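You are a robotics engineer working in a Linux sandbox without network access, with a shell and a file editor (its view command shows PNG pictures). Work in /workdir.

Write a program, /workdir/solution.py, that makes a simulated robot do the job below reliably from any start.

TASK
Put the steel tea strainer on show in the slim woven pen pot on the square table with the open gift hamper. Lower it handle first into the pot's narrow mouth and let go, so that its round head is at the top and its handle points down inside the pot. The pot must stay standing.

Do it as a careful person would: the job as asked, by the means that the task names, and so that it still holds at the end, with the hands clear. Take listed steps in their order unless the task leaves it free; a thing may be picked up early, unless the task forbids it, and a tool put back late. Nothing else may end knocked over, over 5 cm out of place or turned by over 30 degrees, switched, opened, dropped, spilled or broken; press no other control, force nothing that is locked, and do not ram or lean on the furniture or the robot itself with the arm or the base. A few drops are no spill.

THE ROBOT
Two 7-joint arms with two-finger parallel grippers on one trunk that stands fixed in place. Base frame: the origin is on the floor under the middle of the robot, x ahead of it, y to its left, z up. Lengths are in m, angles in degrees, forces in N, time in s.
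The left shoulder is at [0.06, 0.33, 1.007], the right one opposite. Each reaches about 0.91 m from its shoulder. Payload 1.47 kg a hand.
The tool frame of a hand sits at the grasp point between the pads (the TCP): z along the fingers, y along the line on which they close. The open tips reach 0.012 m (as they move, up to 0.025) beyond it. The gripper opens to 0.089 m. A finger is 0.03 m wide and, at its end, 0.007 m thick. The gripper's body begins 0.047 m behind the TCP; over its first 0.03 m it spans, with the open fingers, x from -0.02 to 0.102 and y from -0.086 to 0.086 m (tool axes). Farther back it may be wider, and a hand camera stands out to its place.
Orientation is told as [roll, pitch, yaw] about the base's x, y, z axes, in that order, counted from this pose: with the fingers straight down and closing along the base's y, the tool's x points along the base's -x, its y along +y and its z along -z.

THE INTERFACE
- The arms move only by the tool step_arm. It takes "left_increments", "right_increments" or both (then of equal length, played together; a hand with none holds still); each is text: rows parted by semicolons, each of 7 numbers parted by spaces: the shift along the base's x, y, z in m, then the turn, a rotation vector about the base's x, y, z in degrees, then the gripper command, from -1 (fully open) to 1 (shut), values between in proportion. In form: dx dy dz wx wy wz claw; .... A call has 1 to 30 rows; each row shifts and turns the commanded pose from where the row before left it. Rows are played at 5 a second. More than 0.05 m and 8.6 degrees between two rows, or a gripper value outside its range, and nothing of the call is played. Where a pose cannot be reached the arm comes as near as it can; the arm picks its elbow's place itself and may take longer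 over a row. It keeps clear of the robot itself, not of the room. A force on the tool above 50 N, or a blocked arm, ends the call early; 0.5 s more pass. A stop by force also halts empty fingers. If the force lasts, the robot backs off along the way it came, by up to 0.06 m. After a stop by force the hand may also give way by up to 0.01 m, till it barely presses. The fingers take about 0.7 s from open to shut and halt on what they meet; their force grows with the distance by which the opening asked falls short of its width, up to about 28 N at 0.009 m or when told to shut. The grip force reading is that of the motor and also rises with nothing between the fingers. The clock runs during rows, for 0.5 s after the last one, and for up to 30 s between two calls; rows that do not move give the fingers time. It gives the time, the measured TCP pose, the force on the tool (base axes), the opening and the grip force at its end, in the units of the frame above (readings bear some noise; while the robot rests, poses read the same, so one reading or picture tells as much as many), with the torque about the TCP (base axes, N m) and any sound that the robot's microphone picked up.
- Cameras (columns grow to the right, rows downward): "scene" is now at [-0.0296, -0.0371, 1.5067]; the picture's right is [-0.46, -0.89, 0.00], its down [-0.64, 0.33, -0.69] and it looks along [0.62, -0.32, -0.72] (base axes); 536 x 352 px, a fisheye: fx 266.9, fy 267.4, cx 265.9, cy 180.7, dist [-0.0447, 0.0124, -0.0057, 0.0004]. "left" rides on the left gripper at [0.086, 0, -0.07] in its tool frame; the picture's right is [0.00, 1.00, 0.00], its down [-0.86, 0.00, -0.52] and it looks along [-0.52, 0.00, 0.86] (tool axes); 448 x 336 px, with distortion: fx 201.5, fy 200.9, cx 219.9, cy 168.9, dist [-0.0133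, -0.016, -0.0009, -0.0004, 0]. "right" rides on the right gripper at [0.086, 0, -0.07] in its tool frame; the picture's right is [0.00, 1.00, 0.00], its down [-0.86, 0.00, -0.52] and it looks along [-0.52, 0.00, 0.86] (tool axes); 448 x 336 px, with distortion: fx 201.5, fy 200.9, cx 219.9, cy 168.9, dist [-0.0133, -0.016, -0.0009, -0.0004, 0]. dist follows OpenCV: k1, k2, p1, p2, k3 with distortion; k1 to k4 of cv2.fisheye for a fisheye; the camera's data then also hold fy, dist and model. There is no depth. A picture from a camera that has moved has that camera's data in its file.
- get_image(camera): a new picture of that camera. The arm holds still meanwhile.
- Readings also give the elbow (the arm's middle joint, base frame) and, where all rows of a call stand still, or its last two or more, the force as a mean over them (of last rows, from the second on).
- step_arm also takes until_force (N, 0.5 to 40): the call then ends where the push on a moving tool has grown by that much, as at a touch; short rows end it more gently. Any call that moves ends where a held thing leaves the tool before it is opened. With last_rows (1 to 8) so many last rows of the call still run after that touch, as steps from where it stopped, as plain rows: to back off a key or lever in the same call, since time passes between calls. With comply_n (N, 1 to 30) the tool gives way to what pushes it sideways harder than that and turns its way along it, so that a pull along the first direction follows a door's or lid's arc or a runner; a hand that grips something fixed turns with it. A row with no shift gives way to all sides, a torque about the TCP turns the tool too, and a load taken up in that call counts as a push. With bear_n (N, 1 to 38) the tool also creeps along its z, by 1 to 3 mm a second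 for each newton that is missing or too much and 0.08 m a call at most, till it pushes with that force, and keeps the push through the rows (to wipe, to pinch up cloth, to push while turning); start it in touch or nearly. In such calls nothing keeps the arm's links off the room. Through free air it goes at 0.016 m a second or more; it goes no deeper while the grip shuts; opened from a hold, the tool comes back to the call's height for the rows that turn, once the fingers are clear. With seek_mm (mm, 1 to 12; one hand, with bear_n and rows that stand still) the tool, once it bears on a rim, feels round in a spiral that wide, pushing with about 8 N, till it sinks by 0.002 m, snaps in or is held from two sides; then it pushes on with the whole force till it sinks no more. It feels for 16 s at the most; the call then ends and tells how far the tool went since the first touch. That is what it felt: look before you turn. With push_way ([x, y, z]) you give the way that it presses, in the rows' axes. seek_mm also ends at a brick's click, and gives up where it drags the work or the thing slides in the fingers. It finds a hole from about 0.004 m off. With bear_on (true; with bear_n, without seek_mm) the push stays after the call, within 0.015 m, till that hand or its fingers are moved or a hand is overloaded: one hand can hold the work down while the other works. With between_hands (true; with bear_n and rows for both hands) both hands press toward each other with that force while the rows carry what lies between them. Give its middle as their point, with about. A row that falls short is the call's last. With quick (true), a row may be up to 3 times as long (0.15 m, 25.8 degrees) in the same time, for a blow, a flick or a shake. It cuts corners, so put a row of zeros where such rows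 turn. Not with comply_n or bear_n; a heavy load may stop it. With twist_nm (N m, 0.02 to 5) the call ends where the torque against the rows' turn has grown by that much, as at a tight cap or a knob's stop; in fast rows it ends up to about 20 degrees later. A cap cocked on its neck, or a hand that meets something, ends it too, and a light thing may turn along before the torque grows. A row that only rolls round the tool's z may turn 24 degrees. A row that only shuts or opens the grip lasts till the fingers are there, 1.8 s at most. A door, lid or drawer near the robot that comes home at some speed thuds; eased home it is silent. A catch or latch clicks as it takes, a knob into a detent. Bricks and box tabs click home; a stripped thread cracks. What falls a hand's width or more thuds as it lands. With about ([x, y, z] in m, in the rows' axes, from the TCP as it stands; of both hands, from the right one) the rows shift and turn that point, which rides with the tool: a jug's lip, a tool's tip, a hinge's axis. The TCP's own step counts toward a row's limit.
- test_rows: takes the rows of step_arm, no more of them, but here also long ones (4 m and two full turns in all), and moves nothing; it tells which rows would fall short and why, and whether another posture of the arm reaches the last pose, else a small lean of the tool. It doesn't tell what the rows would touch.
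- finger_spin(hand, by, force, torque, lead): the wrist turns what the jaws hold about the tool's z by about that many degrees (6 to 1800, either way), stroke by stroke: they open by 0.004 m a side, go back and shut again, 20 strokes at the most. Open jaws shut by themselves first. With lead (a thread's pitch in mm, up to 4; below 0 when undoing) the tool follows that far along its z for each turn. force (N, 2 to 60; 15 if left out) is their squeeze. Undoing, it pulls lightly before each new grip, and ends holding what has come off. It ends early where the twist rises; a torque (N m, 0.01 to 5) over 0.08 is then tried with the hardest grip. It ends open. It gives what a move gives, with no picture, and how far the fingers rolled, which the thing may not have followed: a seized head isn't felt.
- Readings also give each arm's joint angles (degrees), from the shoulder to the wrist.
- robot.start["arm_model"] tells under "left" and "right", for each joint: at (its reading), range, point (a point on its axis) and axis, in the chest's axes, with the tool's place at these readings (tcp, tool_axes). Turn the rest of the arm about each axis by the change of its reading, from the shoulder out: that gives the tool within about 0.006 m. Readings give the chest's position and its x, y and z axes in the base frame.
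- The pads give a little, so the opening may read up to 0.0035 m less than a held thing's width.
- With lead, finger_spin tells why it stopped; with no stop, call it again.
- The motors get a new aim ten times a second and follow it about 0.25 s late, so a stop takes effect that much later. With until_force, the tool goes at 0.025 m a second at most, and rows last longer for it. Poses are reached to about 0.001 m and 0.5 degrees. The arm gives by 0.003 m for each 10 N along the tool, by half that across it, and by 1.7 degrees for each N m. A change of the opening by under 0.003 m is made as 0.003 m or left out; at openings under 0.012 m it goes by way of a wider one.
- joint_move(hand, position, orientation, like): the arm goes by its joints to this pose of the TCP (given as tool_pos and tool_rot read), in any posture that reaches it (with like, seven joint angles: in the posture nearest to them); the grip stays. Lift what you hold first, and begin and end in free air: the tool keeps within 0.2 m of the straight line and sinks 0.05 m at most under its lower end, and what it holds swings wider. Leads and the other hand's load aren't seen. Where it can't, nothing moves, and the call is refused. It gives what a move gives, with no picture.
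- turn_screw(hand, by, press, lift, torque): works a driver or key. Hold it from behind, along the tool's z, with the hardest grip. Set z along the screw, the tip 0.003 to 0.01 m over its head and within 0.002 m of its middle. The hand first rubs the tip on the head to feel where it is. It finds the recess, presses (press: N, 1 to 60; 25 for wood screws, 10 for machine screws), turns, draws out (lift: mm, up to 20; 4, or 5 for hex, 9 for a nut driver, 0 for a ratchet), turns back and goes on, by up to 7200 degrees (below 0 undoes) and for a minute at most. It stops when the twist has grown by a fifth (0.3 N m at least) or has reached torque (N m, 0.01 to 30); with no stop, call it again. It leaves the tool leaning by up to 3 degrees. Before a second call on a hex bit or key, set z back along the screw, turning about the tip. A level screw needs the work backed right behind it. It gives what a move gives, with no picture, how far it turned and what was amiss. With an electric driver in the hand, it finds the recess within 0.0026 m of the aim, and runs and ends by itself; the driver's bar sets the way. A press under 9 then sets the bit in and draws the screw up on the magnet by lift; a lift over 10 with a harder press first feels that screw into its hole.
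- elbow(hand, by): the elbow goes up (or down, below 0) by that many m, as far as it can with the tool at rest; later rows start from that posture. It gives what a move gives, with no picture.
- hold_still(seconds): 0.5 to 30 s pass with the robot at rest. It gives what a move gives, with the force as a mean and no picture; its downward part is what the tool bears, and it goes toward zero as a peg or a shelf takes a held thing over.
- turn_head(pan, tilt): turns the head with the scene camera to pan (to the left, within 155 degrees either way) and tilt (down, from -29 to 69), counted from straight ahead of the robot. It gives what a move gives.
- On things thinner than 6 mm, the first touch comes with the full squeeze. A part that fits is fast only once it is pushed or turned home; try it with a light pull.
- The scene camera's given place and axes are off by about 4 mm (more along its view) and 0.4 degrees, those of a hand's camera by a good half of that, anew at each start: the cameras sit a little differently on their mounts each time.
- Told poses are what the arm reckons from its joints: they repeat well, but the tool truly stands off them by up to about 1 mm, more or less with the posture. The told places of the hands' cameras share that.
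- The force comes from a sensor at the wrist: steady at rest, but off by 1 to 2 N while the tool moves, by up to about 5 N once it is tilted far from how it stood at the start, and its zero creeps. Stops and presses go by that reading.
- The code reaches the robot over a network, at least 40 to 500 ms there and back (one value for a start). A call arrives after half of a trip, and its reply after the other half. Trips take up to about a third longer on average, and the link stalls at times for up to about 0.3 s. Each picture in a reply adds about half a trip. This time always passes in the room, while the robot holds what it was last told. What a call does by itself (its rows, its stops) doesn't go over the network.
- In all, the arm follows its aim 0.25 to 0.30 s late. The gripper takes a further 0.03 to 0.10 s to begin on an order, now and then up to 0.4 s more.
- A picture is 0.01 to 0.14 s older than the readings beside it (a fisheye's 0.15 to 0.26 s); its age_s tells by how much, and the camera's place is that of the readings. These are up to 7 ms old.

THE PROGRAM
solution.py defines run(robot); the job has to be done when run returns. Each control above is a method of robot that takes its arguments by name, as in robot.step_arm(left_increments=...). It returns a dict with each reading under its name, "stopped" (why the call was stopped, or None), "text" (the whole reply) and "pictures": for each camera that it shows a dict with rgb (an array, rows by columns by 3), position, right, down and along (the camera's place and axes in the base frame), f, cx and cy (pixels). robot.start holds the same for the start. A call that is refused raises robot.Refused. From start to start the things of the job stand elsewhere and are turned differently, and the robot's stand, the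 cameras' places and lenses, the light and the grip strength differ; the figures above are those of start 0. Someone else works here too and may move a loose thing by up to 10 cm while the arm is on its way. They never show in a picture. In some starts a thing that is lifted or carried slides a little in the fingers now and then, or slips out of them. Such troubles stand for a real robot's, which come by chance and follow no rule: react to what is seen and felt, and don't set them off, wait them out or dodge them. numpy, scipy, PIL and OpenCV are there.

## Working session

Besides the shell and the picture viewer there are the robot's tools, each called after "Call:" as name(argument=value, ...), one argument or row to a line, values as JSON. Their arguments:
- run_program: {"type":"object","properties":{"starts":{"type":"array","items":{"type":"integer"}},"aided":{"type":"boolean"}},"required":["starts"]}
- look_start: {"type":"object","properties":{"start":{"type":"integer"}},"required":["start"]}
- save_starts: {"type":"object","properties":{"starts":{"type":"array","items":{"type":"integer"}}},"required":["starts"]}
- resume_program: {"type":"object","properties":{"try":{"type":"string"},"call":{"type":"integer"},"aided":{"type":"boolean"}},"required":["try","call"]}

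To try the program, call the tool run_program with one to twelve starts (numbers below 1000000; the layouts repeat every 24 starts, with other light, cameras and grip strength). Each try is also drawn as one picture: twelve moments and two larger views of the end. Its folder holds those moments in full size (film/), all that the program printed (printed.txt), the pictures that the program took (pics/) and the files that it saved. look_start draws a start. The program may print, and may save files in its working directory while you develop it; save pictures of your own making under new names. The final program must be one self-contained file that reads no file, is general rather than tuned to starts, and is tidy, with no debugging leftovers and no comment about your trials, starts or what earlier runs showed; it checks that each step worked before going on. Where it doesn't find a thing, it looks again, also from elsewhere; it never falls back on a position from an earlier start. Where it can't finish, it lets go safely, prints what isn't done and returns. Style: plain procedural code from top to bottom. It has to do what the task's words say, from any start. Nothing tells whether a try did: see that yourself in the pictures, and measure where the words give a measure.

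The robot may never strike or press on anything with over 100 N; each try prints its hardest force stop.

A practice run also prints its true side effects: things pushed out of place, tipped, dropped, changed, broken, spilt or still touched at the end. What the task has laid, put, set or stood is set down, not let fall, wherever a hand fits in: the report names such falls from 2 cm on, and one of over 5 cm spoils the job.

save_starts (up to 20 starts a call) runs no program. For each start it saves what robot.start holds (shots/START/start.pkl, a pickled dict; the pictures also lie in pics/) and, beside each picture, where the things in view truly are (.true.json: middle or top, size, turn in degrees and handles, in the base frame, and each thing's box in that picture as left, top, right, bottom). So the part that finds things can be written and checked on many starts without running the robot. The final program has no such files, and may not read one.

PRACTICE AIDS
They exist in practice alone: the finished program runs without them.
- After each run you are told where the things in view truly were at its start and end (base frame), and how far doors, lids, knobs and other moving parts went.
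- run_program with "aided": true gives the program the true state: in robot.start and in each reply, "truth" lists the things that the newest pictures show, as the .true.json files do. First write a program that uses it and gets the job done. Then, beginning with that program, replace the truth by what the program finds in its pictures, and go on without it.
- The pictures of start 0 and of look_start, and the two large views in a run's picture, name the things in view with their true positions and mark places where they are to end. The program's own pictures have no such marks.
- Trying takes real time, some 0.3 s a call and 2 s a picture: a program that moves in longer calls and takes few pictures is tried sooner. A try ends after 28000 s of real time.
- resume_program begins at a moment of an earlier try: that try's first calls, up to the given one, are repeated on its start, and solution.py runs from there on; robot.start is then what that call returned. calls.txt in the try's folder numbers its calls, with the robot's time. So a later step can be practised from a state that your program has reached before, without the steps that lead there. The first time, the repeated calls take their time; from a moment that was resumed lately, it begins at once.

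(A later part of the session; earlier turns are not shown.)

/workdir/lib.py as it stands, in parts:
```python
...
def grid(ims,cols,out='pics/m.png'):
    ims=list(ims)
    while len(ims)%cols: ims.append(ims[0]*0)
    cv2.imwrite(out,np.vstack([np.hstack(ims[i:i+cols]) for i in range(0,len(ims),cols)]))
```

Call:
run_program(
  starts=[7200,7201,7202,7203,7204,7205,7206,7207,7208,7209,7210,7211],
)

```text
start 7200: the program ran to its end; ended at 126 s after 76 calls; force stops 0; side effects: none; picture: runs/027_start7200/film.png
truly, at the start (base frame, m): tea strainer middle [0.675, 0.173, 0.65], turned -135.0 degrees; woven pen pot middle [0.701, -0.048, 0.683], turned 106.0 degrees; incense box middle [0.774, -0.102, 0.737], turned -143.0 degrees; agarbatti stick middle [0.616, 0.05, 0.712], turned -135.0 degrees; oval woven mat middle [0.665, 0.138, 0.623], turned -135.0 degrees; incense holder middle [0.61, 0.044, 0.641], turned -135.0 degrees; snack jar middle [0.837, 0.025, 0.726], turned -146.0 degrees
truly, at the end (base frame, m): tea strainer middle [0.7, -0.046, 0.721], turned -154.0 degrees; woven pen pot middle [0.701, -0.048, 0.682], turned 106.0 degrees; agarbatti stick middle [0.616, 0.05, 0.712], turned -135.0 degrees; incense box middle [0.774, -0.102, 0.737], turned -143.0 degrees; incense holder middle [0.61, 0.044, 0.641], turned -135.0 degrees; oval woven mat middle [0.666, 0.138, 0.623], turned -135.0 degrees; snack jar middle [0.837, 0.025, 0.726], turned -146.0 degrees; snack jar middle [0.853, 0.152, 0.718], turned -162.0 degrees; snack jar middle [0.868, 0.228, 0.717], turned -170.0 degrees; spice jar middle [0.893, 0.072, 0.725], turned -154.0 degrees; incense box middle [0.922, 0.127, 0.756], turned -115.0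 degrees
The strainer stands in the pen pot.

start 7201: the program ran to its end; ended at 139 s after 76 calls; force stops 0; side effects: none; picture: runs/027_start7201/film.png
truly, at the start (base frame, m): tea strainer middle [0.648, 0.082, 0.65], turned -135.0 degrees; woven pen pot middle [0.661, -0.146, 0.683], turned 170.0 degrees; incense box middle [0.747, -0.194, 0.737], turned -143.0 degrees; agarbatti stick middle [0.588, -0.041, 0.712], turned -135.0 degrees; incense holder middle [0.582, -0.047, 0.641], turned -135.0 degrees
truly, at the end (base frame, m): tea strainer middle [0.659, -0.143, 0.721], turned -158.0 degrees; woven pen pot middle [0.66, -0.146, 0.682], turned 170.0 degrees; agarbatti stick middle [0.589, -0.041, 0.712], turned -135.0 degrees; incense box middle [0.747, -0.194, 0.737], turned -143.0 degrees; incense holder middle [0.582, -0.047, 0.641], turned -135.0 degrees; oval woven mat middle [0.638, 0.046, 0.623], turned -135.0 degrees; snack jar middle [0.809, -0.066, 0.726], turned -146.0 degrees; snack jar middle [0.826, 0.06, 0.718], turned -162.0 degrees; snack jar middle [0.84, 0.137, 0.717], turned -170.0 degrees; spice jar middle [0.865, -0.02, 0.725], turned -154.0 degrees
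The strainer stands in the pen pot.

start 7202: the program ran to its end; ended at 127 s after 77 calls; force stops 0; side effects: none; picture: runs/027_start7202/film.png
truly, at the start (base frame, m): tea strainer middle [0.8, 0.048, 0.65], turned -135.0 degrees; woven pen pot middle [0.823, -0.172, 0.683], turned -175.0 degrees
truly, at the end (base frame, m): tea strainer middle [0.824, -0.171, 0.72], turned -167.0 degrees; woven pen pot middle [0.823, -0.172, 0.682], turned -175.0 degrees; agarbatti stick middle [0.742, -0.074, 0.712], turned -135.0 degrees; incense box middle [0.899, -0.228, 0.737], turned -143.0 degrees; incense holder middle [0.736, -0.081, 0.641], turned -135.0 degrees; oval woven mat middle [0.792, 0.013, 0.623], turned -135.0 degrees; snack jar middle [0.962, -0.1, 0.726], turned -146.0 degrees; snack jar middle [0.979, 0.026, 0.718], turned -162.0 degrees; snack jar middle [0.993, 0.103, 0.717], turned -170.0 degrees; spice jar middle [1.018, -0.053, 0.725], turned -154.0 degrees
The strainer stands in the pen pot.

start 7203: the program ran to its end; ended at 140 s after 76 calls; force stops 0; side effects: none; picture: runs/027_start7203/film.png
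truly, at the start (base frame, m): tea strainer middle [0.694, 0.058, 0.65], turned -135.0 degrees; woven pen pot middle [0.712, -0.165, 0.683], turned 53.0 degrees; agarbatti stick middle [0.635, -0.065, 0.712], turned -135.0 degrees; snack jar middle [0.887, 0.113, 0.717], turned -170.0 degrees; oval woven mat middle [0.684, 0.023, 0.623], turned -135.0 degrees; snack jar middle [0.872, 0.036, 0.718], turned -162.0 degrees
truly, at the end (base frame, m): tea strainer middle [0.711, -0.164, 0.72], turned -157.0 degrees; woven pen pot middle [0.712, -0.165, 0.682], turned 52.0 degrees; agarbatti stick middle [0.635, -0.065, 0.712], turned -135.0 degrees; incense box middle [0.793, -0.218, 0.737], turned -143.0 degrees; incense holder middle [0.629, -0.071, 0.641], turned -135.0 degrees; oval woven mat middle [0.685, 0.022, 0.623], turned -135.0 degrees; snack jar middle [0.856, -0.09, 0.726], turned -146.0 degrees; snack jar middle [0.872, 0.036, 0.718], turned -162.0 degrees; spice jar middle [0.912, -0.044, 0.725], turned -154.0 degrees; snack jar middle [0.887, 0.113, 0.717], turned -170.0 degrees
The strainer stands in the pen pot.

start 7204: the program ran to its end; ended at 183 s after 103 calls; force stops 0; side effects: none; picture: runs/027_start7204/film.png
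truly, at the start (base frame, m): tea strainer middle [0.671, 0.105, 0.65], turned -135.0 degrees; woven pen pot middle [0.701, -0.117, 0.683], turned 117.0 degrees; agarbatti stick middle [0.612, -0.018, 0.712], turned -135.0 degrees; incense box middle [0.77, -0.17, 0.737], turned -143.0 degrees; incense holder middle [0.605, -0.024, 0.641], turned -135.0 degrees
truly, at the end (base frame, m): tea strainer middle [0.698, -0.117, 0.721], turned -168.0 degrees; woven pen pot middle [0.7, -0.118, 0.682], turned 118.0 degrees; agarbatti stick middle [0.612, -0.018, 0.712], turned -135.0 degrees; incense box middle [0.77, -0.17, 0.737], turned -143.0 degrees; incense holder middle [0.606, -0.024, 0.641], turned -135.0 degrees; oval woven mat middle [0.662, 0.07, 0.623], turned -135.0 degrees; snack jar middle [0.832, -0.043, 0.726], turned -146.0 degrees; snack jar middle [0.849, 0.084, 0.718], turned -162.0 degrees; snack jar middle [0.863, 0.16, 0.717], turned -170.0 degrees; spice jar middle [0.888, 0.004, 0.725], turned -154.0 degrees; incense box middle [0.917, 0.059, 0.756], turned -115.0 degrees
Setback: the strainer is not where it was
The strainer stands in the pen pot.

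start 7205: the program ran to its end; ended at 176 s after 104 calls; force stops 0; side effects: none; picture: runs/027_start7205/film.png
truly, at the start (base frame, m): tea strainer middle [0.723, 0.055, 0.65], turned -135.0 degrees; woven pen pot middle [0.769, -0.14, 0.683], turned -135.0 degrees; agarbatti stick middle [0.664, -0.068, 0.712], turned -135.0 degrees; incense box middle [0.822, -0.221, 0.737], turned -143.0 degrees; incense holder middle [0.658, -0.075, 0.641], turned -135.0 degrees
truly, at the end (base frame, m): tea strainer middle [0.771, -0.141, 0.72], turned -163.0 degrees; woven pen pot middle [0.769, -0.14, 0.682], turned -135.0 degrees; agarbatti stick middle [0.664, -0.069, 0.712], turned -135.0 degrees; incense box middle [0.822, -0.221, 0.737], turned -143.0 degrees; incense holder middle [0.658, -0.075, 0.641], turned -135.0 degrees; oval woven mat middle [0.714, 0.019, 0.623], turned -135.0 degrees; snack jar middle [0.885, -0.094, 0.726], turned -146.0 degrees; snack jar middle [0.901, 0.033, 0.718], turned -162.0 degrees; snack jar middle [0.916, 0.11, 0.717], turned -170.0 degrees; spice jar middle [0.941, -0.047, 0.725], turned -154.0 degrees; incense box middle [0.97, 0.008, 0.756], turned -115.0 degrees; snack jar middle [0.98, 0.075, 0.736], turned -178.0 degrees
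Setback: the strainer is not where it was
The strainer stands in the pen pot.

start 7206: the program ran to its end; ended at 138 s after 77 calls; force stops 0; side effects: none; picture: runs/027_start7206/film.png
truly, at the start (base frame, m): tea strainer middle [0.696, 0.06, 0.65], turned -135.0 degrees; woven pen pot middle [0.742, -0.135, 0.683], turned -135.0 degrees; agarbatti stick middle [0.636, -0.064, 0.712], turned -135.0 degrees; incense box middle [0.795, -0.216, 0.737], turned -143.0 degrees; incense holder middle [0.63, -0.07, 0.641], turned -135.0 degrees; snack jar middle [0.857, -0.089, 0.726], turned -146.0 degrees
truly, at the end (base frame, m): tea strainer middle [0.742, -0.133, 0.72], turned -149.0 degrees; woven pen pot middle [0.741, -0.135, 0.682], turned -135.0 degrees; agarbatti stick middle [0.637, -0.064, 0.712], turned -135.0 degrees; incense box middle [0.795, -0.216, 0.737], turned -143.0 degrees; incense holder middle [0.63, -0.07, 0.641], turned -135.0 degrees; oval woven mat middle [0.687, 0.024, 0.623], turned -135.0 degrees; snack jar middle [0.857, -0.089, 0.726], turned -146.0 degrees; snack jar middle [0.874, 0.038, 0.718], turned -162.0 degrees; snack jar middle [0.888, 0.114, 0.717], turned -170.0 degrees; spice jar middle [0.913, -0.042, 0.725], turned -154.0 degrees; incense box middle [0.942, 0.013, 0.756], turned -115.0 degrees; snack jar middle [0.952, 0.08, 0.736], turned -178.0 degrees
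The strainer stands in the pen pot.

start 7207: the program ran to its end; ended at 171 s after 103 calls; force stops 0; side effects: none; picture: runs/027_start7207/film.png
truly, at the start (base frame, m): tea strainer middle [0.69, 0.054, 0.65], turned -135.0 degrees; woven pen pot middle [0.736, -0.141, 0.683], turned -135.0 degrees; incense box middle [0.789, -0.222, 0.737], turned -143.0 degrees; agarbatti stick middle [0.631, -0.069, 0.712], turned -135.0 degrees; oval woven mat middle [0.68, 0.019, 0.623], turned -135.0 degrees; snack jar middle [0.882, 0.109, 0.717], turned -170.0 degrees; incense holder middle [0.624, -0.076, 0.641], turned -135.0 degrees
truly, at the end (base frame, m): tea strainer middle [0.735, -0.14, 0.721], turned -168.0 degrees; woven pen pot middle [0.734, -0.141, 0.682], turned -136.0 degrees; agarbatti stick middle [0.631, -0.069, 0.712], turned -135.0 degrees; incense box middle [0.789, -0.222, 0.737], turned -143.0 degrees; incense holder middle [0.625, -0.076, 0.641], turned -135.0 degrees; snack jar middle [0.852, -0.094, 0.726], turned -146.0 degrees; oval woven mat middle [0.681, 0.018, 0.623], turned -135.0 degrees; snack jar middle [0.868, 0.032, 0.718], turned -162.0 degrees; snack jar middle [0.882, 0.109, 0.717], turned -170.0 degrees; spice jar middle [0.907, -0.048, 0.725], turned -154.0 degrees; incense box middle [0.937, 0.007, 0.756], turned -115.0 degrees; snack jar middle [0.947, 0.075, 0.736], turned -178.0 degrees
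Setback: the strainer is not where it was
The strainer stands in the pen pot.

start 7208: the program ran to its end; ended at 226 s after 111 calls; force stops 0; side effects: none; picture: runs/027_start7208/film.png
truly, at the start (base frame, m): tea strainer middle [0.803, -0.025, 0.65], turned -135.0 degrees; woven pen pot middle [0.849, -0.219, 0.683], turned -135.0 degrees
truly, at the end (base frame, m): tea strainer middle [0.849, -0.218, 0.721], turned -174.0 degrees; woven pen pot middle [0.848, -0.219, 0.682], turned -135.0 degrees; agarbatti stick middle [0.744, -0.148, 0.712], turned -135.0 degrees; incense box middle [0.902, -0.3, 0.737], turned -143.0 degrees; incense holder middle [0.737, -0.154, 0.641], turned -135.0 degrees; snack jar middle [0.964, -0.173, 0.726], turned -146.0 degrees; oval woven mat middle [0.794, -0.061, 0.623], turned -135.0 degrees; snack jar middle [0.981, -0.046, 0.718], turned -162.0 degrees; snack jar middle [0.995, 0.03, 0.717], turned -170.0 degrees; spice jar middle [1.02, -0.126, 0.725], turned -154.0 degrees; incense box middle [1.049, -0.071, 0.756], turned -115.0 degrees; snack jar middle [1.059, -0.004, 0.736], turned -178.0 degrees
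The strainer stands in the pen pot.

start 7209: the program ran to its end; ended at 132 s after 76 calls; force stops 0; side effects: none; picture: runs/027_start7209/film.png
truly, at the start (base frame, m): tea strainer middle [0.837, 0.201, 0.65], turned -135.0 degrees; woven pen pot middle [0.867, -0.01, 0.683], turned -179.0 degrees
truly, at the end (base frame, m): tea strainer middle [0.868, -0.009, 0.72], turned -175.0 degrees; woven pen pot middle [0.867, -0.009, 0.682], turned -178.0 degrees; agarbatti stick middle [0.778, 0.078, 0.712], turned -135.0 degrees; incense box middle [0.936, -0.075, 0.737], turned -143.0 degrees; incense holder middle [0.772, 0.072, 0.641], turned -135.0 degrees; oval woven mat middle [0.828, 0.166, 0.623], turned -135.0 degrees; snack jar middle [0.999, 0.053, 0.726], turned -146.0 degrees; snack jar middle [1.015, 0.179, 0.718], turned -162.0 degrees; snack jar middle [1.029, 0.256, 0.717], turned -170.0 degrees; spice jar middle [1.055, 0.099, 0.725], turned -154.0 degrees; incense box middle [1.084, 0.154, 0.756], turned -115.0 degrees
The strainer stands in the pen pot.

start 7210: the program ran to its end; ended at 183 s after 103 calls; force stops 0; side effects: none; picture: runs/027_start7210/film.png
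truly, at the start (base frame, m): tea strainer middle [0.636, 0.07, 0.65], turned -135.0 degrees; woven pen pot middle [0.67, -0.129, 0.683], turned -54.0 degrees; agarbatti stick middle [0.576, -0.053, 0.712], turned -135.0 degrees; incense box middle [0.735, -0.206, 0.737], turned -143.0 degrees; oval woven mat middle [0.626, 0.035, 0.623], turned -135.0 degrees; incense holder middle [0.57, -0.059, 0.641], turned -135.0 degrees
truly, at the end (base frame, m): tea strainer middle [0.669, -0.13, 0.721], turned -169.0 degrees; woven pen pot middle [0.67, -0.129, 0.682], turned -54.0 degrees; agarbatti stick middle [0.576, -0.053, 0.712], turned -135.0 degrees; incense box middle [0.735, -0.206, 0.737], turned -143.0 degrees; incense holder middle [0.57, -0.059, 0.641], turned -135.0 degrees; oval woven mat middle [0.626, 0.035, 0.623], turned -135.0 degrees; snack jar middle [0.797, -0.078, 0.726], turned -146.0 degrees; snack jar middle [0.814, 0.048, 0.718], turned -162.0 degrees; snack jar middle [0.828, 0.125, 0.717], turned -170.0 degrees; spice jar middle [0.853, -0.032, 0.725], turned -154.0 degrees; incense box middle [0.882, 0.024, 0.756], turned -115.0 degrees
Setback: the strainer is not where it was
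The strainer stands in the pen pot.

start 7211: the program ran to its end; ended at 214 s after 111 calls; force stops 0; side effects: none; picture: runs/027_start7211/film.png
truly, at the start (base frame, m): tea strainer middle [0.822, 0.027, 0.65], turned -135.0 degrees; woven pen pot middle [0.868, -0.167, 0.683], turned -135.0 degrees; agarbatti stick middle [0.762, -0.096, 0.712], turned -135.0 degrees
truly, at the end (base frame, m): tea strainer middle [0.869, -0.168, 0.72], turned -131.0 degrees; woven pen pot middle [0.868, -0.17, 0.682], turned -135.0 degrees; agarbatti stick middle [0.763, -0.096, 0.712], turned -135.0 degrees; incense box middle [0.921, -0.249, 0.737], turned -143.0 degrees; incense holder middle [0.757, -0.102, 0.641], turned -135.0 degrees; snack jar middle [0.983, -0.121, 0.726], turned -146.0 degrees; oval woven mat middle [0.813, -0.008, 0.623], turned -135.0 degrees; snack jar middle [1.0, 0.005, 0.718], turned -162.0 degrees; snack jar middle [1.014, 0.082, 0.717], turned -170.0 degrees; spice jar middle [1.039, -0.075, 0.725], turned -154.0 degrees; incense box middle [1.068, -0.019, 0.756], turned -115.0 degrees
The strainer stands in the pen pot.
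```

```bash
cd /workdir && ls runs/027_start7200 runs/027_start7200/film; ls runs/027_start7200/pics | tail -6; cat > ends.py <<'EOF'
import sys,glob,cv2,numpy as np
from lib import grid
ims=[]
for r in sorted(glob.glob('runs/'+sys.argv[1])):
    f=sorted(glob.glob(r+'/pics/*left*.png'))[-1]; im=cv2.imread(f); im=(255*(im/255.)**0.75).astype(np.uint8)
    im=cv2.resize(im,(320,240)); cv2.putText(im,r.split('_')[-1],(3,14),0,0.5,(0,255,255),1); ims.append(im)
grid(ims,4)
EOF
python3 ends.py '027*'
```

```text
runs/027_start7200:
calls.txt
film
film.png
pics
printed.txt
solution.py

runs/027_start7200/film:
00_0s.png
01_14s.png
02_27s.png
03_37s.png
04_48s.png
05_62s.png
06_68s.png
07_81s.png
08_91s.png
09_104s.png
10_111s.png
11_126s.png
076_left.json
076_left.png
085_left.json
085_left.png
086_right.json
086_right.png
```

View /workdir/pics/m.png

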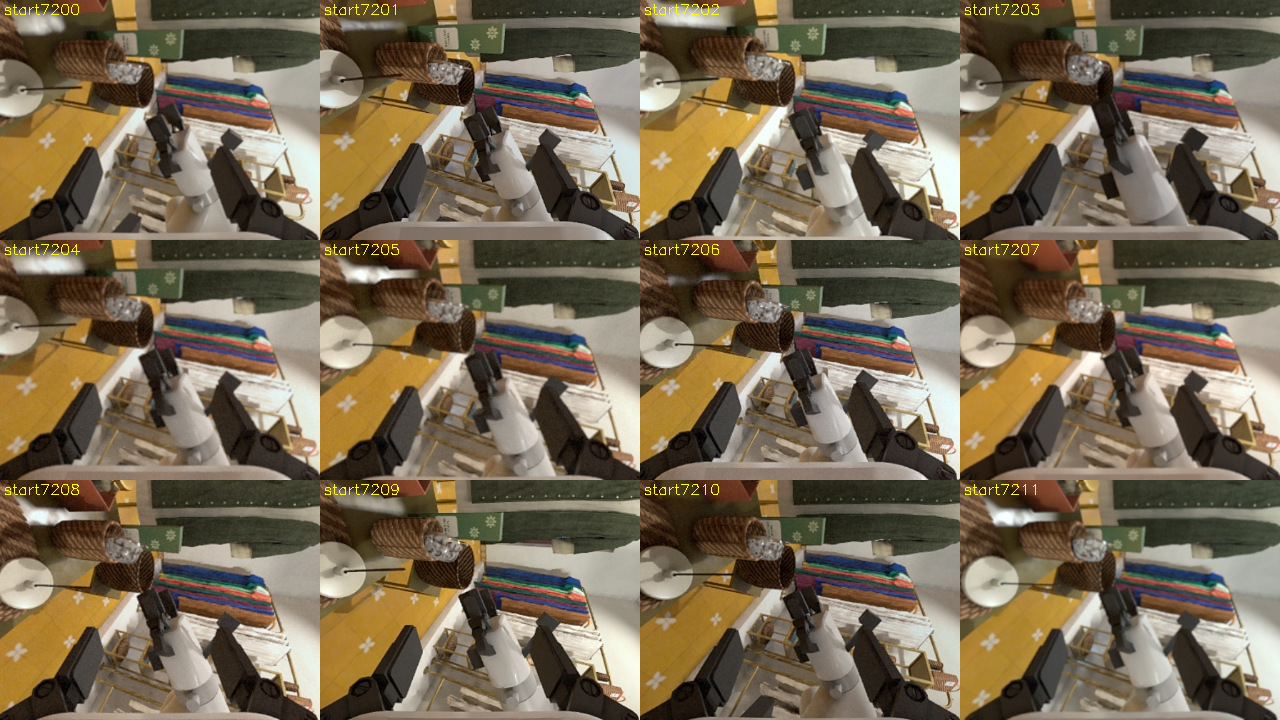

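```bash
cd /workdir && cat main.py dev.py > solution.py && python3 -c "import solution"
```

```text
(no output)
```

Call:
run_program(
  starts=[7212,7213,7214,7215,7216,7217,7218,7219,7220,7221,7222,7223],
  aided=true,
)

```text
start 7212: the program ran to its end; ended at 187 s after 102 calls; force stops 0; side effects: none; picture: runs/028_start7212/film.png
truly, at the start (base frame, m): tea strainer middle [0.811, 0.175, 0.65], turned -135.0 degrees; woven pen pot middle [0.817, -0.054, 0.683], turned 33.0 degrees; agarbatti stick middle [0.752, 0.052, 0.712], turned -135.0 degrees
truly, at the end (base frame, m): tea strainer middle [0.816, -0.053, 0.721], turned -158.0 degrees; woven pen pot middle [0.817, -0.054, 0.682], turned 33.0 degrees; agarbatti stick middle [0.752, 0.052, 0.712], turned -135.0 degrees; incense box middle [0.91, -0.101, 0.737], turned -143.0 degrees; incense holder middle [0.746, 0.045, 0.641], turned -135.0 degrees; oval woven mat middle [0.802, 0.139, 0.623], turned -135.0 degrees; snack jar middle [0.972, 0.027, 0.726], turned -146.0 degrees; snack jar middle [0.989, 0.153, 0.718], turned -162.0 degrees; snack jar middle [1.003, 0.23, 0.717], turned -170.0 degrees
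Setback: the strainer is not where it was
The strainer stands in the pen pot.

start 7213: the program ran to its end; ended at 126 s after 77 calls; force stops 0; side effects: none; picture: runs/028_start7213/film.png
truly, at the start (base frame, m): tea strainer middle [0.767, 0.081, 0.65], turned -135.0 degrees; woven pen pot middle [0.813, -0.113, 0.683], turned -135.0 degrees; agarbatti stick middle [0.708, -0.042, 0.712], turned -135.0 degrees
truly, at the end (base frame, m): tea strainer middle [0.814, -0.114, 0.721], turned -158.0 degrees; woven pen pot middle [0.813, -0.113, 0.682], turned -135.0 degrees; agarbatti stick middle [0.708, -0.042, 0.712], turned -135.0 degrees; incense box middle [0.866, -0.194, 0.737], turned -143.0 degrees; incense holder middle [0.702, -0.048, 0.641], turned -135.0 degrees; oval woven mat middle [0.758, 0.046, 0.623], turned -135.0 degrees; snack jar middle [0.929, -0.067, 0.726], turned -146.0 degrees; snack jar middle [0.945, 0.06, 0.718], turned -162.0 degrees; snack jar middle [0.96, 0.136, 0.717], turned -170.0 degrees; spice jar middle [0.985, -0.02, 0.725], turned -154.0 degrees; incense box middle [1.014, 0.035, 0.756], turned -115.0 degrees; snack jar middle [1.024, 0.102, 0.736], turned -178.0 degrees
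The strainer stands in the pen pot.

start 7214: the program ran to its end; ended at 174 s after 103 calls; force stops 0; side effects: none; picture: runs/028_start7214/film.png
truly, at the start (base frame, m): tea strainer middle [0.694, -0.013, 0.65], turned -135.0 degrees; woven pen pot middle [0.706, -0.243, 0.683], turned -140.0 degrees; agarbatti stick middle [0.635, -0.136, 0.712], turned -135.0 degrees; incense box middle [0.793, -0.288, 0.737], turned -143.0 degrees; incense holder middle [0.629, -0.142, 0.641], turned -135.0 degrees; oval woven mat middle [0.684, -0.048, 0.623], turned -135.0 degrees
truly, at the end (base frame, m): tea strainer middle [0.705, -0.243, 0.721], turned -152.0 degrees; woven pen pot middle [0.705, -0.243, 0.682], turned -140.0 degrees; agarbatti stick middle [0.636, -0.136, 0.712], turned -135.0 degrees; incense box middle [0.793, -0.288, 0.737], turned -143.0 degrees; incense holder middle [0.629, -0.142, 0.641], turned -135.0 degrees; oval woven mat middle [0.686, -0.049, 0.623], turned -135.0 degrees; snack jar middle [0.856, -0.161, 0.726], turned -146.0 degrees; snack jar middle [0.872, -0.034, 0.718], turned -162.0 degrees; snack jar middle [0.887, 0.042, 0.717], turned -170.0 degrees; spice jar middle [0.912, -0.114, 0.725], turned -154.0 degrees
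Setback: the strainer is not where it was
The strainer stands in the pen pot.

start 7215: the program ran to its end; ended at 140 s after 76 calls; force stops 0; side effects: none; picture: runs/028_start7215/film.png
truly, at the start (base frame, m): tea strainer middle [0.728, 0.191, 0.65], turned -135.0 degrees; woven pen pot middle [0.76, -0.039, 0.683], turned -156.0 degrees; agarbatti stick middle [0.669, 0.068, 0.712], turned -135.0 degrees; incense box middle [0.827, -0.085, 0.737], turned -143.0 degrees; incense holder middle [0.663, 0.062, 0.641], turned -135.0 degrees; oval woven mat middle [0.718, 0.156, 0.623], turned -135.0 degrees
truly, at the end (base frame, m): tea strainer middle [0.76, -0.036, 0.72], turned 170.0 degrees; woven pen pot middle [0.76, -0.039, 0.682], turned -157.0 degrees; agarbatti stick middle [0.669, 0.068, 0.712], turned -135.0 degrees; incense box middle [0.827, -0.085, 0.737], turned -143.0 degrees; incense holder middle [0.663, 0.062, 0.641], turned -135.0 degrees; oval woven mat middle [0.719, 0.155, 0.623], turned -135.0 degrees; snack jar middle [0.89, 0.043, 0.726], turned -146.0 degrees; snack jar middle [0.906, 0.169, 0.718], turned -162.0 degrees; snack jar middle [0.921, 0.246, 0.717], turned -170.0 degrees; spice jar middle [0.946, 0.089, 0.725], turned -154.0 degrees; incense box middle [0.975, 0.145, 0.756], turned -115.0 degrees
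The strainer stands in the pen pot.

start 7216: the program ran to its end; ended at 133 s after 76 calls; force stops 0; side effects: none; picture: runs/028_start7216/film.png
truly, at the start (base frame, m): tea strainer middle [0.767, 0.131, 0.65], turned -135.0 degrees; woven pen pot middle [0.786, -0.102, 0.683], turned -118.0 degrees; agarbatti stick middle [0.708, 0.008, 0.712], turned -135.0 degrees
truly, at the end (base frame, m): tea strainer middle [0.782, -0.103, 0.721], turned -163.0 degrees; woven pen pot middle [0.783, -0.103, 0.682], turned -118.0 degrees; agarbatti stick middle [0.708, 0.007, 0.712], turned -135.0 degrees; incense box middle [0.866, -0.145, 0.737], turned -143.0 degrees; incense holder middle [0.702, 0.001, 0.641], turned -135.0 degrees; oval woven mat middle [0.758, 0.095, 0.623], turned -135.0 degrees; snack jar middle [0.929, -0.017, 0.726], turned -146.0 degrees; snack jar middle [0.945, 0.109, 0.718], turned -162.0 degrees; snack jar middle [0.96, 0.186, 0.717], turned -170.0 degrees; spice jar middle [0.985, 0.029, 0.725], turned -154.0 degrees
The strainer stands in the pen pot.

start 7217: the program ran to its end; ended at 205 s after 102 calls; force stops 0; side effects: none; picture: runs/028_start7217/film.png
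truly, at the start (base frame, m): tea strainer middle [0.786, 0.149, 0.65], turned -135.0 degrees; woven pen pot middle [0.832, -0.045, 0.683], turned -135.0 degrees
truly, at the end (base frame, m): tea strainer middle [0.832, -0.045, 0.721], turned -163.0 degrees; woven pen pot middle [0.832, -0.045, 0.682], turned -135.0 degrees; agarbatti stick middle [0.727, 0.026, 0.712], turned -135.0 degrees; incense box middle [0.885, -0.126, 0.737], turned -143.0 degrees; incense holder middle [0.72, 0.02, 0.641], turned -135.0 degrees; snack jar middle [0.947, 0.001, 0.726], turned -146.0 degrees; oval woven mat middle [0.776, 0.114, 0.623], turned -135.0 degrees; snack jar middle [0.964, 0.128, 0.718], turned -162.0 degrees; snack jar middle [0.978, 0.204, 0.717], turned -170.0 degrees; spice jar middle [1.003, 0.048, 0.725], turned -154.0 degrees; incense box middle [1.032, 0.103, 0.756], turned -115.0 degrees; snack jar middle [1.042, 0.17, 0.736], turned -178.0 degrees
Setback: the strainer is not where it was
The strainer stands in the pen pot.

start 7218: the program ran to its end; ended at 131 s after 76 calls; force stops 0; side effects: none; picture: runs/028_start7218/film.png
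truly, at the start (base frame, m): tea strainer middle [0.67, 0.108, 0.65], turned -135.0 degrees; woven pen pot middle [0.716, -0.086, 0.683], turned -135.0 degrees; agarbatti stick middle [0.61, -0.015, 0.712], turned -135.0 degrees; incense box middle [0.769, -0.167, 0.737], turned -143.0 degrees
truly, at the end (base frame, m): tea strainer middle [0.715, -0.088, 0.72], turned -161.0 degrees; woven pen pot middle [0.714, -0.087, 0.682], turned -135.0 degrees; agarbatti stick middle [0.61, -0.015, 0.712], turned -135.0 degrees; incense box middle [0.769, -0.167, 0.737], turned -143.0 degrees; incense holder middle [0.604, -0.021, 0.641], turned -135.0 degrees; oval woven mat middle [0.66, 0.073, 0.623], turned -135.0 degrees; snack jar middle [0.831, -0.04, 0.726], turned -146.0 degrees; snack jar middle [0.848, 0.087, 0.718], turned -162.0 degrees; snack jar middle [0.862, 0.163, 0.717], turned -170.0 degrees; spice jar middle [0.887, 0.007, 0.725], turned -154.0 degrees; incense box middle [0.916, 0.062, 0.756], turned -115.0 degrees; snack jar middle [0.926, 0.129, 0.736], turned -178.0 degrees
The strainer stands in the pen pot.

start 7219: the program ran to its end; ended at 151 s after 76 calls; force stops 0; side effects: none; picture: runs/028_start7219/film.png
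truly, at the start (base frame, m): tea strainer middle [0.631, 0.218, 0.65], turned -135.0 degrees; woven pen pot middle [0.662, -0.003, 0.683], turned -142.0 degrees; agarbatti stick middle [0.571, 0.095, 0.712], turned -135.0 degrees; oval woven mat middle [0.621, 0.182, 0.623], turned -135.0 degrees; incense holder middle [0.565, 0.088, 0.641], turned -135.0 degrees; incense box middle [0.73, -0.058, 0.737], turned -143.0 degrees; snack jar middle [0.809, 0.196, 0.718], turned -162.0 degrees; snack jar middle [0.823, 0.273, 0.717], turned -170.0 degrees
truly, at the end (base frame, m): tea strainer middle [0.66, -0.001, 0.721], turned -141.0 degrees; woven pen pot middle [0.661, -0.003, 0.682], turned -142.0 degrees; agarbatti stick middle [0.572, 0.094, 0.712], turned -136.0 degrees; incense box middle [0.73, -0.058, 0.737], turned -143.0 degrees; incense holder middle [0.566, 0.088, 0.641], turned -136.0 degrees; oval woven mat middle [0.623, 0.181, 0.623], turned -136.0 degrees; snack jar middle [0.792, 0.07, 0.726], turned -146.0 degrees; snack jar middle [0.809, 0.196, 0.718], turned -162.0 degrees; snack jar middle [0.823, 0.273, 0.717], turned -170.0 degrees; spice jar middle [0.848, 0.116, 0.725], turned -154.0 degrees; incense box middle [0.877, 0.171, 0.756], turned -115.0 degrees
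The strainer stands in the pen pot.

start 7220: the program ran to its end; ended at 182 s after 103 calls; force stops 0; side effects: none; picture: runs/028_start7220/film.png
truly, at the start (base frame, m): tea strainer middle [0.695, 0.083, 0.65], turned -135.0 degrees; woven pen pot middle [0.702, -0.143, 0.683], turned -55.0 degrees; agarbatti stick middle [0.636, -0.04, 0.712], turned -135.0 degrees; incense holder middle [0.629, -0.047, 0.641], turned -135.0 degrees; incense box middle [0.794, -0.193, 0.737], turned -143.0 degrees
truly, at the end (base frame, m): tea strainer middle [0.7, -0.135, 0.72], turned -145.0 degrees; woven pen pot middle [0.7, -0.143, 0.682], turned -57.0 degrees; agarbatti stick middle [0.636, -0.04, 0.712], turned -135.0 degrees; incense box middle [0.794, -0.193, 0.737], turned -143.0 degrees; incense holder middle [0.63, -0.047, 0.641], turned -135.0 degrees; oval woven mat middle [0.686, 0.047, 0.623], turned -135.0 degrees; snack jar middle [0.857, -0.065, 0.726], turned -146.0 degrees; snack jar middle [0.873, 0.061, 0.718], turned -162.0 degrees; snack jar middle [0.887, 0.138, 0.717], turned -170.0 degrees
Setback: the strainer is not where it was
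The strainer stands in the pen pot.

start 7221: the program ran to its end; ended at 188 s after 100 calls; force stops 0; side effects: none; picture: runs/028_start7221/film.png
truly, at the start (base frame, m): tea strainer middle [0.605, 0.314, 0.65], turned -135.0 degrees; woven pen pot middle [0.604, 0.076, 0.683], turned -141.0 degrees; incense box middle [0.704, 0.038, 0.737], turned -143.0 degrees; agarbatti stick middle [0.546, 0.191, 0.712], turned -135.0 degrees; incense holder middle [0.539, 0.185, 0.641], turned -135.0 degrees
truly, at the end (base frame, m): tea strainer middle [0.602, 0.079, 0.721], turned -143.0 degrees; woven pen pot middle [0.604, 0.076, 0.682], turned -141.0 degrees; agarbatti stick middle [0.546, 0.191, 0.712], turned -135.0 degrees; incense box middle [0.704, 0.038, 0.737], turned -143.0 degrees; incense holder middle [0.54, 0.185, 0.641], turned -135.0 degrees; oval woven mat middle [0.596, 0.278, 0.623], turned -135.0 degrees; snack jar middle [0.767, 0.166, 0.726], turned -146.0 degrees; snack jar middle [0.783, 0.292, 0.718], turned -162.0 degrees
truly, parts that move: dress form turns from -170 (shut) to 170 (open) degrees: 0 at the start, 0 to 0 on the way, 0 at the end
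The strainer stands in the pen pot.

start 7222: the program ran to its end; ended at 142 s after 76 calls; force stops 0; side effects: none; picture: runs/028_start7222/film.png
truly, at the start (base frame, m): tea strainer middle [0.651, 0.086, 0.65], turned -135.0 degrees; woven pen pot middle [0.697, -0.109, 0.683], turned -135.0 degrees; agarbatti stick middle [0.592, -0.037, 0.712], turned -135.0 degrees; incense box middle [0.75, -0.19, 0.737], turned -143.0 degrees
truly, at the end (base frame, m): tea strainer middle [0.696, -0.109, 0.721], turned -148.0 degrees; woven pen pot middle [0.697, -0.109, 0.682], turned -135.0 degrees; agarbatti stick middle [0.592, -0.038, 0.712], turned -135.0 degrees; incense box middle [0.75, -0.19, 0.737], turned -143.0 degrees; incense holder middle [0.586, -0.044, 0.641], turned -135.0 degrees; snack jar middle [0.813, -0.062, 0.726], turned -146.0 degrees; oval woven mat middle [0.642, 0.05, 0.623], turned -135.0 degrees; snack jar middle [0.829, 0.064, 0.718], turned -162.0 degrees; snack jar middle [0.844, 0.141, 0.717], turned -170.0 degrees; spice jar middle [0.869, -0.016, 0.725], turned -154.0 degrees; incense box middle [0.898, 0.039, 0.756], turned -115.0 degrees; snack jar middle [0.908, 0.107, 0.736], turned -178.0 degrees
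The strainer stands in the pen pot.

start 7223: the program ran to its end; ended at 133 s after 76 calls; force stops 0; side effects: none; picture: runs/028_start7223/film.png
truly, at the start (base frame, m): tea strainer middle [0.816, 0.103, 0.65], turned -135.0 degrees; woven pen pot middle [0.865, -0.112, 0.683], turned -68.0 degrees; agarbatti stick middle [0.757, -0.02, 0.712], turned -135.0 degrees
truly, at the end (base frame, m): tea strainer middle [0.864, -0.112, 0.721], turned -165.0 degrees; woven pen pot middle [0.864, -0.113, 0.682], turned -68.0 degrees; agarbatti stick middle [0.758, -0.019, 0.712], turned -135.0 degrees; incense box middle [0.915, -0.172, 0.737], turned -143.0 degrees; incense holder middle [0.752, -0.025, 0.641], turned -135.0 degrees; oval woven mat middle [0.808, 0.068, 0.623], turned -135.0 degrees; snack jar middle [0.977, -0.045, 0.726], turned -146.0 degrees; snack jar middle [0.994, 0.082, 0.718], turned -162.0 degrees; snack jar middle [1.008, 0.158, 0.717], turned -170.0 degrees; spice jar middle [1.033, 0.002, 0.725], turned -154.0 degrees; incense box middle [1.062, 0.057, 0.756], turned -115.0 degrees; snack jar middle [1.073, 0.124, 0.736], turned -178.0 degrees
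The strainer stands in the pen pot.
```

```bash
cd /workdir && python3 sm.py '028*'; grep -v '^  weave' runs/028_start7221/log.txt | cut -c1-150 | sed -n 1,40p; grep -E "^  r|FIT (down|hold)" runs/028_start7216/log.txt | tail -16 | cut -c1-150
```

```text
028_start7212 pot0.68|SV 0.92 0.55|st2 h0.12/0.01|**the strainer is not where it was**|pot0.67|SV 0.84 0.45|st3 h0.56/0.41|z13 s0.04|off1 0.70 [-1 1 -2 -1 2 -2]|lean -8|off3 0.48 [0 2 -2 0 3 -1]|pot0.65|hold4 0.86 [-1 -4 -2 -1 -2 1]|roll-0.00 0.625|end 0.49 0.69
028_start7213 pot0.68|SV 0.91 0.57|st3 h0.59/0.37|z12 s-0.02|off1 0.74 [-2 1 -3 -2 4 -3]|lean -15|off3 0.51 [0 1 -4 0 2 -6]|pot0.62|hold4 0.63 [1 1 3 1 -1 4]|roll-0.02 0.625|end 0.71 0.78
028_start7214 pot0.43|SV 0.67 0.65|st2 h0.12/-0.04|**the strainer is not where it was**|pot0.40|SV 0.62 0.38|st3 h0.56/0.23|z13 s0.02|off1 0.69 [-1 3 1 -1 2 0]|lean -9|off3 0.48 [1 1 2 1 2 3]|pot0.70|hold4 0.69 [-4 1 -1 -4 2 1]|roll0.00 0.625|end 0.81 0.51
028_start7215 pot0.74|SV 0.89 0.20|st3 h0.55/0.32|z11 s0.11|off1 0.66 [2 -5 -1 1 -20 -1]|lean 4|off3 0.57 [-1 -4 -4 -2 -19 -5]|pot0.59|hold4 0.68 [0 -1 2 0 0 -1]|roll0.11 0.625|end 0.82 0.78
028_start7216 pot0.66|SV 0.93 0.46|st3 h0.57/0.25|z10 s0.02|off1 0.68 [3 -1 0 3 0 1]|lean -8|off3 0.53 [0 2 -3 0 3 -2]|pot0.62|hold4 0.68 [-3 -2 1 -3 -3 2]|roll-0.01 0.625|end 0.75 0.66
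028_start7217 pot0.70|SV 0.88 0.54|st2 h0.08/0.09|**the strainer is not where it was**|pot0.69|SV 0.80 0.39|st3 h0.61/0.43|z13 s0.03|off1 0.73 [-1 -1 -2 -1 -1 -3]|lean -12|off3 0.54 [-2 -1 -2 -2 -1 -4]|pot0.62|hold4 0.64 [-1 1 -1 -1 1 2]|roll0.01 0.625|end 0.73 0.82
028_start7218 pot0.70|SV 0.83 0.49|st3 h0.62/0.35|z12 s0.06|off1 0.68 [-3 0 -4 -3 -1 -3]|lean -6|off3 0.55 [-4 0 -3 -4 0 -3]|pot0.76|hold4 0.71 [0 -1 2 0 -4 2]|roll-0.00 0.625|end 0.68 0.82
028_start7219 pot0.63|SV 0.83 0.61|st3 h0.65/0.45|z13 s0.04|off1 0.72 [0 0 0 0 1 0]|lean -9|off3 0.51 [0 1 0 0 2 0]|pot0.62|hold4 0.80 [-1 0 1 -1 -2 -1]|roll-0.01 0.625|end 0.78 0.61
028_start7220 pot0.44|SV 0.56 0.52|st2 h0.12/0.05|**the strainer is not where it was**|pot0.42|SV 0.50 0.34|st3 h0.60/0.27|z13 s0.00|off1 0.78 [-1 1 0 -1 2 0]|lean -10|off3 0.52 [-2 1 0 -2 2 0]|pot0.35|hold4 0.80 [1 2 0 1 2 1]|roll0.00 0.626|end 0.74 0.78
028_start7221 pot0.33|SV 0.67 0.39|pot0.34|SV 0.74 0.21|pot0.53|SV 0.63 0.46|st3 h0.46/0.46|z13 s0.03|off1 0.73 [0 2 0 0 2 1]|lean -8|off3 0.63 [-1 3 0 -1 3 1]|pot0.58|hold4 0.74 [3 1 -3 3 -1 2]|roll-0.02 0.625|end 0.79 0.61
028_start7222 pot0.68|SV 0.75 0.71|st3 h0.60/0.46|z14 s0.03|off1 0.71 [2 0 2 2 1 2]|lean -8|off3 0.51 [3 2 0 3 2 0]|pot0.74|hold4 0.82 [2 0 -1 1 2 1]|roll0.01 0.626|end 0.56 0.68
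028_start7223 pot0.60|SV 0.85 0.45|st3 h0.55/0.34|z12 s0.05|off1 0.61 [3 3 -5 3 2 -2]|lean -7|off3 0.53 [-2 1 -3 -2 1 -5]|pot0.67|hold4 0.62 [0 0 1 0 -2 3]|roll-0.02 0.625|end 0.69 0.78
posture left 38.0 [-78.  25.  92. 127. -52.  20.  29.]
  l 3.3 [0.6196, 0.1998, 1.0001] [-78, 24, 92, 127, -50, 19, 28] 0.0888 [-0.1, -0.6, -0.3] 
posture right 33.0 [-80.  18.  92. 129. -38.  15.  19.]
  r 7.4 [0.62, -0.1997, 0.9997] [-80, 18, 92, 129, -36, 14, 18] 0.0888 [0.0, -0.1, -0.8] 
  l 8.6 [0.6199, 0.2001, 1.0002] [-78, 24, 92, 127, -50, 19, 28] 0.0888 [-0.7, -0.7, 0.0] 
  r 10.0 [0.6202, -0.1999, 0.9998] [-80, 18, 92, 129, -36, 14, 18] 0.0888 [0.1, -0.3, -0.5] 
  l 11.8 [0.6204, 0.2702, 0.9999] [-88, 32, 95, 129, -51, 21, 19] 0.0888 [-0.5, -0.7, 0.0] 
  r 13.6 [0.6187, -0.2706, 1.0005] [-91, 26, 96, 130, -39, 17, 11] 0.0888 [-0.1, -0.3, -0.2] 
  l 15.7 [0.6895, 0.2299, 0.9996] [-61, 33, 74, 113, -51, 24, 21] 0.0888 [-0.5, -0.4, -0.2] 
  r 17.7 [0.6907, -0.2301, 1.0002] [-57, 26, 68, 114, -39, 19, 14] 0.0888 [-0.1, -0.1, -0.3] 
POT survey 0.33 [0.607 0.079 0.748] err [3. 3. 3.]
FIT survey 0.67 [0.577 0.282 0.663] [ 0.69  0.69 -0.24] 0.54 0.39 err ring [ 2 -3  2] tip [ 2 -3  3]
  l 28.2 [0.7199, 0.1496, 1.0] [-40, 35, 63, 102, -56, 28, 31] 0.0888 [-0.6, -0.4, -0.2] 
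  r 30.1 [0.7196, -0.1493, 0.9992] [-35, 30, 56, 103, -47, 24, 26] 0.0888 [-0.2, 0.0, 0.1] 
  l 32.8 [0.7199, 0.3005, 0.9996] [-63, 40, 74, 107, -50, 27, 11] 0.0888 [-0.4, -0.4, -0.3] 
  r 35.4 [0.7207, -0.2997, 1.0003] [-60, 34, 68, 108, -39, 23, 5] 0.0888 [-0.3, 0.3, -0.5] 
  l 38.1 [0.6501, 0.1498, 1.0] [-55, 24, 75, 118, -51, 20, 32] 0.0888 [-0.7, -0.5, -0.4] 
  r 40.7 [0.6501, -0.1492, 0.9998] [-51, 18, 68, 120, -40, 17, 25] 0.0888 [0.1, 0.0, 0.1] 
POT survey 0.34 [0.607 0.076 0.748] err [3. 0. 3.]
FIT survey 0.74 [0.578 0.281 0.664] [ 0.69  0.69 -0.24] 0.50 0.21 err ring [ 2 -4  3] tip [ 2 -3  3]
  l 51.7 [0.5699, 0.3495, 1.0] [-109, 44, 106, 137, -53, 27, 10] 0.0888 [-0.4, -0.4, -0.2] 
  r 54.7 [0.5692, -0.3501, 1.001] [-113, 38, 108, 138, -44, 22, 3] 0.0888 [-0.1, 0.5, -0.1] 
  l 57.0 [0.6697, 0.4003, 0.9998] [-86, 46, 86, 115, -50, 31, 1] 0.0888 [-0.5, -0.6, -0.4] 
  r 59.2 [0.6705, -0.4, 0.9994] [-85, 40, 83, 116, -40, 26, -6] 0.0888 [-0.1, 0.3, 0.0] 
  l 62.1 [0.5691, 0.25, 0.9996] [-103, 32, 110, 138, -55, 20, 26] 0.0888 [-0.4, -0.4, -0.2] 
  r 64.9 [0.57, -0.2502, 0.9997] [-107, 27, 114, 139, -44, 17, 19] 0.0888 [0.1, 0.1, -0.1] 
POT survey 0.53 [0.607 0.079 0.748] err [3. 3. 3.]
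FIT survey 0.63 [0.576 0.284 0.66 ] [ 0.7   0.68 -0.24] 0.43 0.46 err ring [ 4 -1  0] tip [ 4 -3  0]
posture left 9.0 [-40.  -2.  54. 130.  24.  12. -27.]
  l 76.3 [0.62, 0.1999, 1.0001] [-45, -2, 59, 130, 26, 12, -29] 0.0888 [-0.6, -0.8, -0.6] 
posture right 16.0 [-80.  16.  92. 129. -33.  14.  16.]
  r 78.3 [0.6201, -0.2005, 0.9996] [-80, 17, 92, 129, -34, 14, 16] 0.0888 [-0.1, -0.1, 0.2] 
  l 81.9 [0.5531, 0.3808, 0.7696] [-57, 28, 46, 134, 52, 14, -23] 0.0888 [-0.6, 0.2, -0.3] 
FIT stop 0 [0.575 0.285 0.661] [ 0.69  0.68 -0.24] 0.58 0.87 err ring [3 1 0] tip [3 1 0]
FIT   all [0.573 0.285 0.66 ] [ 0.69  0.68 -0.24] 0.60 0.85 err ring [2 2 0] tip [2 1 0]
  l 84.3 [0.5646, 0.3668, 0.7028] [-72, 60, 58, 128, 60, 2, -52] 0.0888 [-0.6, -0.3, -0.2] 
FIT stop 1 [0.576 0.284 0.66 ] [ 0.68  0.69 -0.24] 0.60 0.68 err ring [ 4 -1  0] tip [4 1 0]
FIT   all [0.575 0.285 0.66 ] [ 0.69  0.69 -0.24] 0.40 0.75 err ring [3 1 0] tip [3 1 0]
  l 86.8 [0.5645, 0.3668, 0.7026] [-72, 60, 58, 128, 60, 2, -52] 0.0296 [-0.7, -0.4, -0.1] 
  l 88.4 [0.5926, 0.3453, 0.6701] [-73, 78, 61, 120, 63, -1, -55] 0.0296 [-1.1, -0.4, -0.2] 
  r 91.8 [0.7773, -0.1029, 0.9152] [33, 40, -18, 100, 0, -13, 14] 0.0645 [-0.5, -0.3, -1.2] 
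FIT hold [ 0.785 -0.102  0.914] [-0.01 -0.01 -1.  ] 0.87 0.83 err ring [-3 -1  0] tip [-3 -3  2]
  r 94.2 [0.7773, -0.1037, 0.8982] [32, 42, -17, 100, 0, -16, 14] 0.0645 [-0.1, -0.2, -1.1] 
FIT hold [ 0.786 -0.102  0.897] [-0.01 -0.01 -1.  ] 0.86 0.84 err ring [-4 -2  1] tip [-4 -2  2]
  r 97.5 [0.7761, -0.105, 0.8695] [34, 46, -19, 100, 3, -19, 16] 0.0645 [0.0, -0.2, -1.2] 
FIT hold [ 0.784 -0.104  0.868] [ 0.    0.01 -1.  ] 0.88 0.68 err ring [-3 -2  1] tip [-3 -3  2]
  r 103.4 [0.776, -0.1048, 0.7721] [34, 60, -19, 94, 7, -26, 17] 0.0639 [0.1, 0.0, -0.5] stopped in row 25 (right hand): the force on the tool changed
  r 104.7 [0.7762, -0.1049, 0.7718] [35, 61, -20, 94, 8, -26, 17] 0.0639 [0.1, 0.1, 0.1] stopped in row 3 (right hand): the force on the tool changed 
FIT down [ 0.784 -0.104  0.77 ] [ 0.01  0.   -1.  ] -0.01 err ring [-3 -3  4] tip [-3 -1  5] foot [0.625, 0.817]
  r 105.8 [0.7759, -0.1053, 0.7758] [35, 60, -20, 94, 8, -26, 17] 0.0639 [-0.1, -0.2, -1.4] 
  r 107.1 [0.7759, -0.1053, 0.7759] [35, 60, -20, 94, 8, -26, 17] 0.0849 [-0.2, -0.2, -1.1] 
  r 108.2 [0.776, -0.1053, 0.7759] [35, 60, -20, 94, 8, -26, 17] 0.0849 [-0.3, -0.2, -1.0] 
  r 110.0 [0.6931, -0.1175, 0.8522] [43, 39, -23, 120, 10, -30, 13] 0.0849 [-0.2, -0.2, -1.0] 
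  r 122.0 [0.6934, -0.1174, 0.8519] [43, 39, -23, 120, 10, -30, 13] 0.0849 [-0.3, 0.0, -0.8] 
  r 127.7 [0.6365, -0.1241, 0.8903] [52, 27, -28, 133, 16, -31, 8] 0.0849 [-0.2, -0.4, -1.3] 
  r 133.4 [0.6361, -0.125, 0.96] [64, 17, -38, 133, 26, -21, -4] 0.0849 [0.0, 0.0, -1.0] 
```

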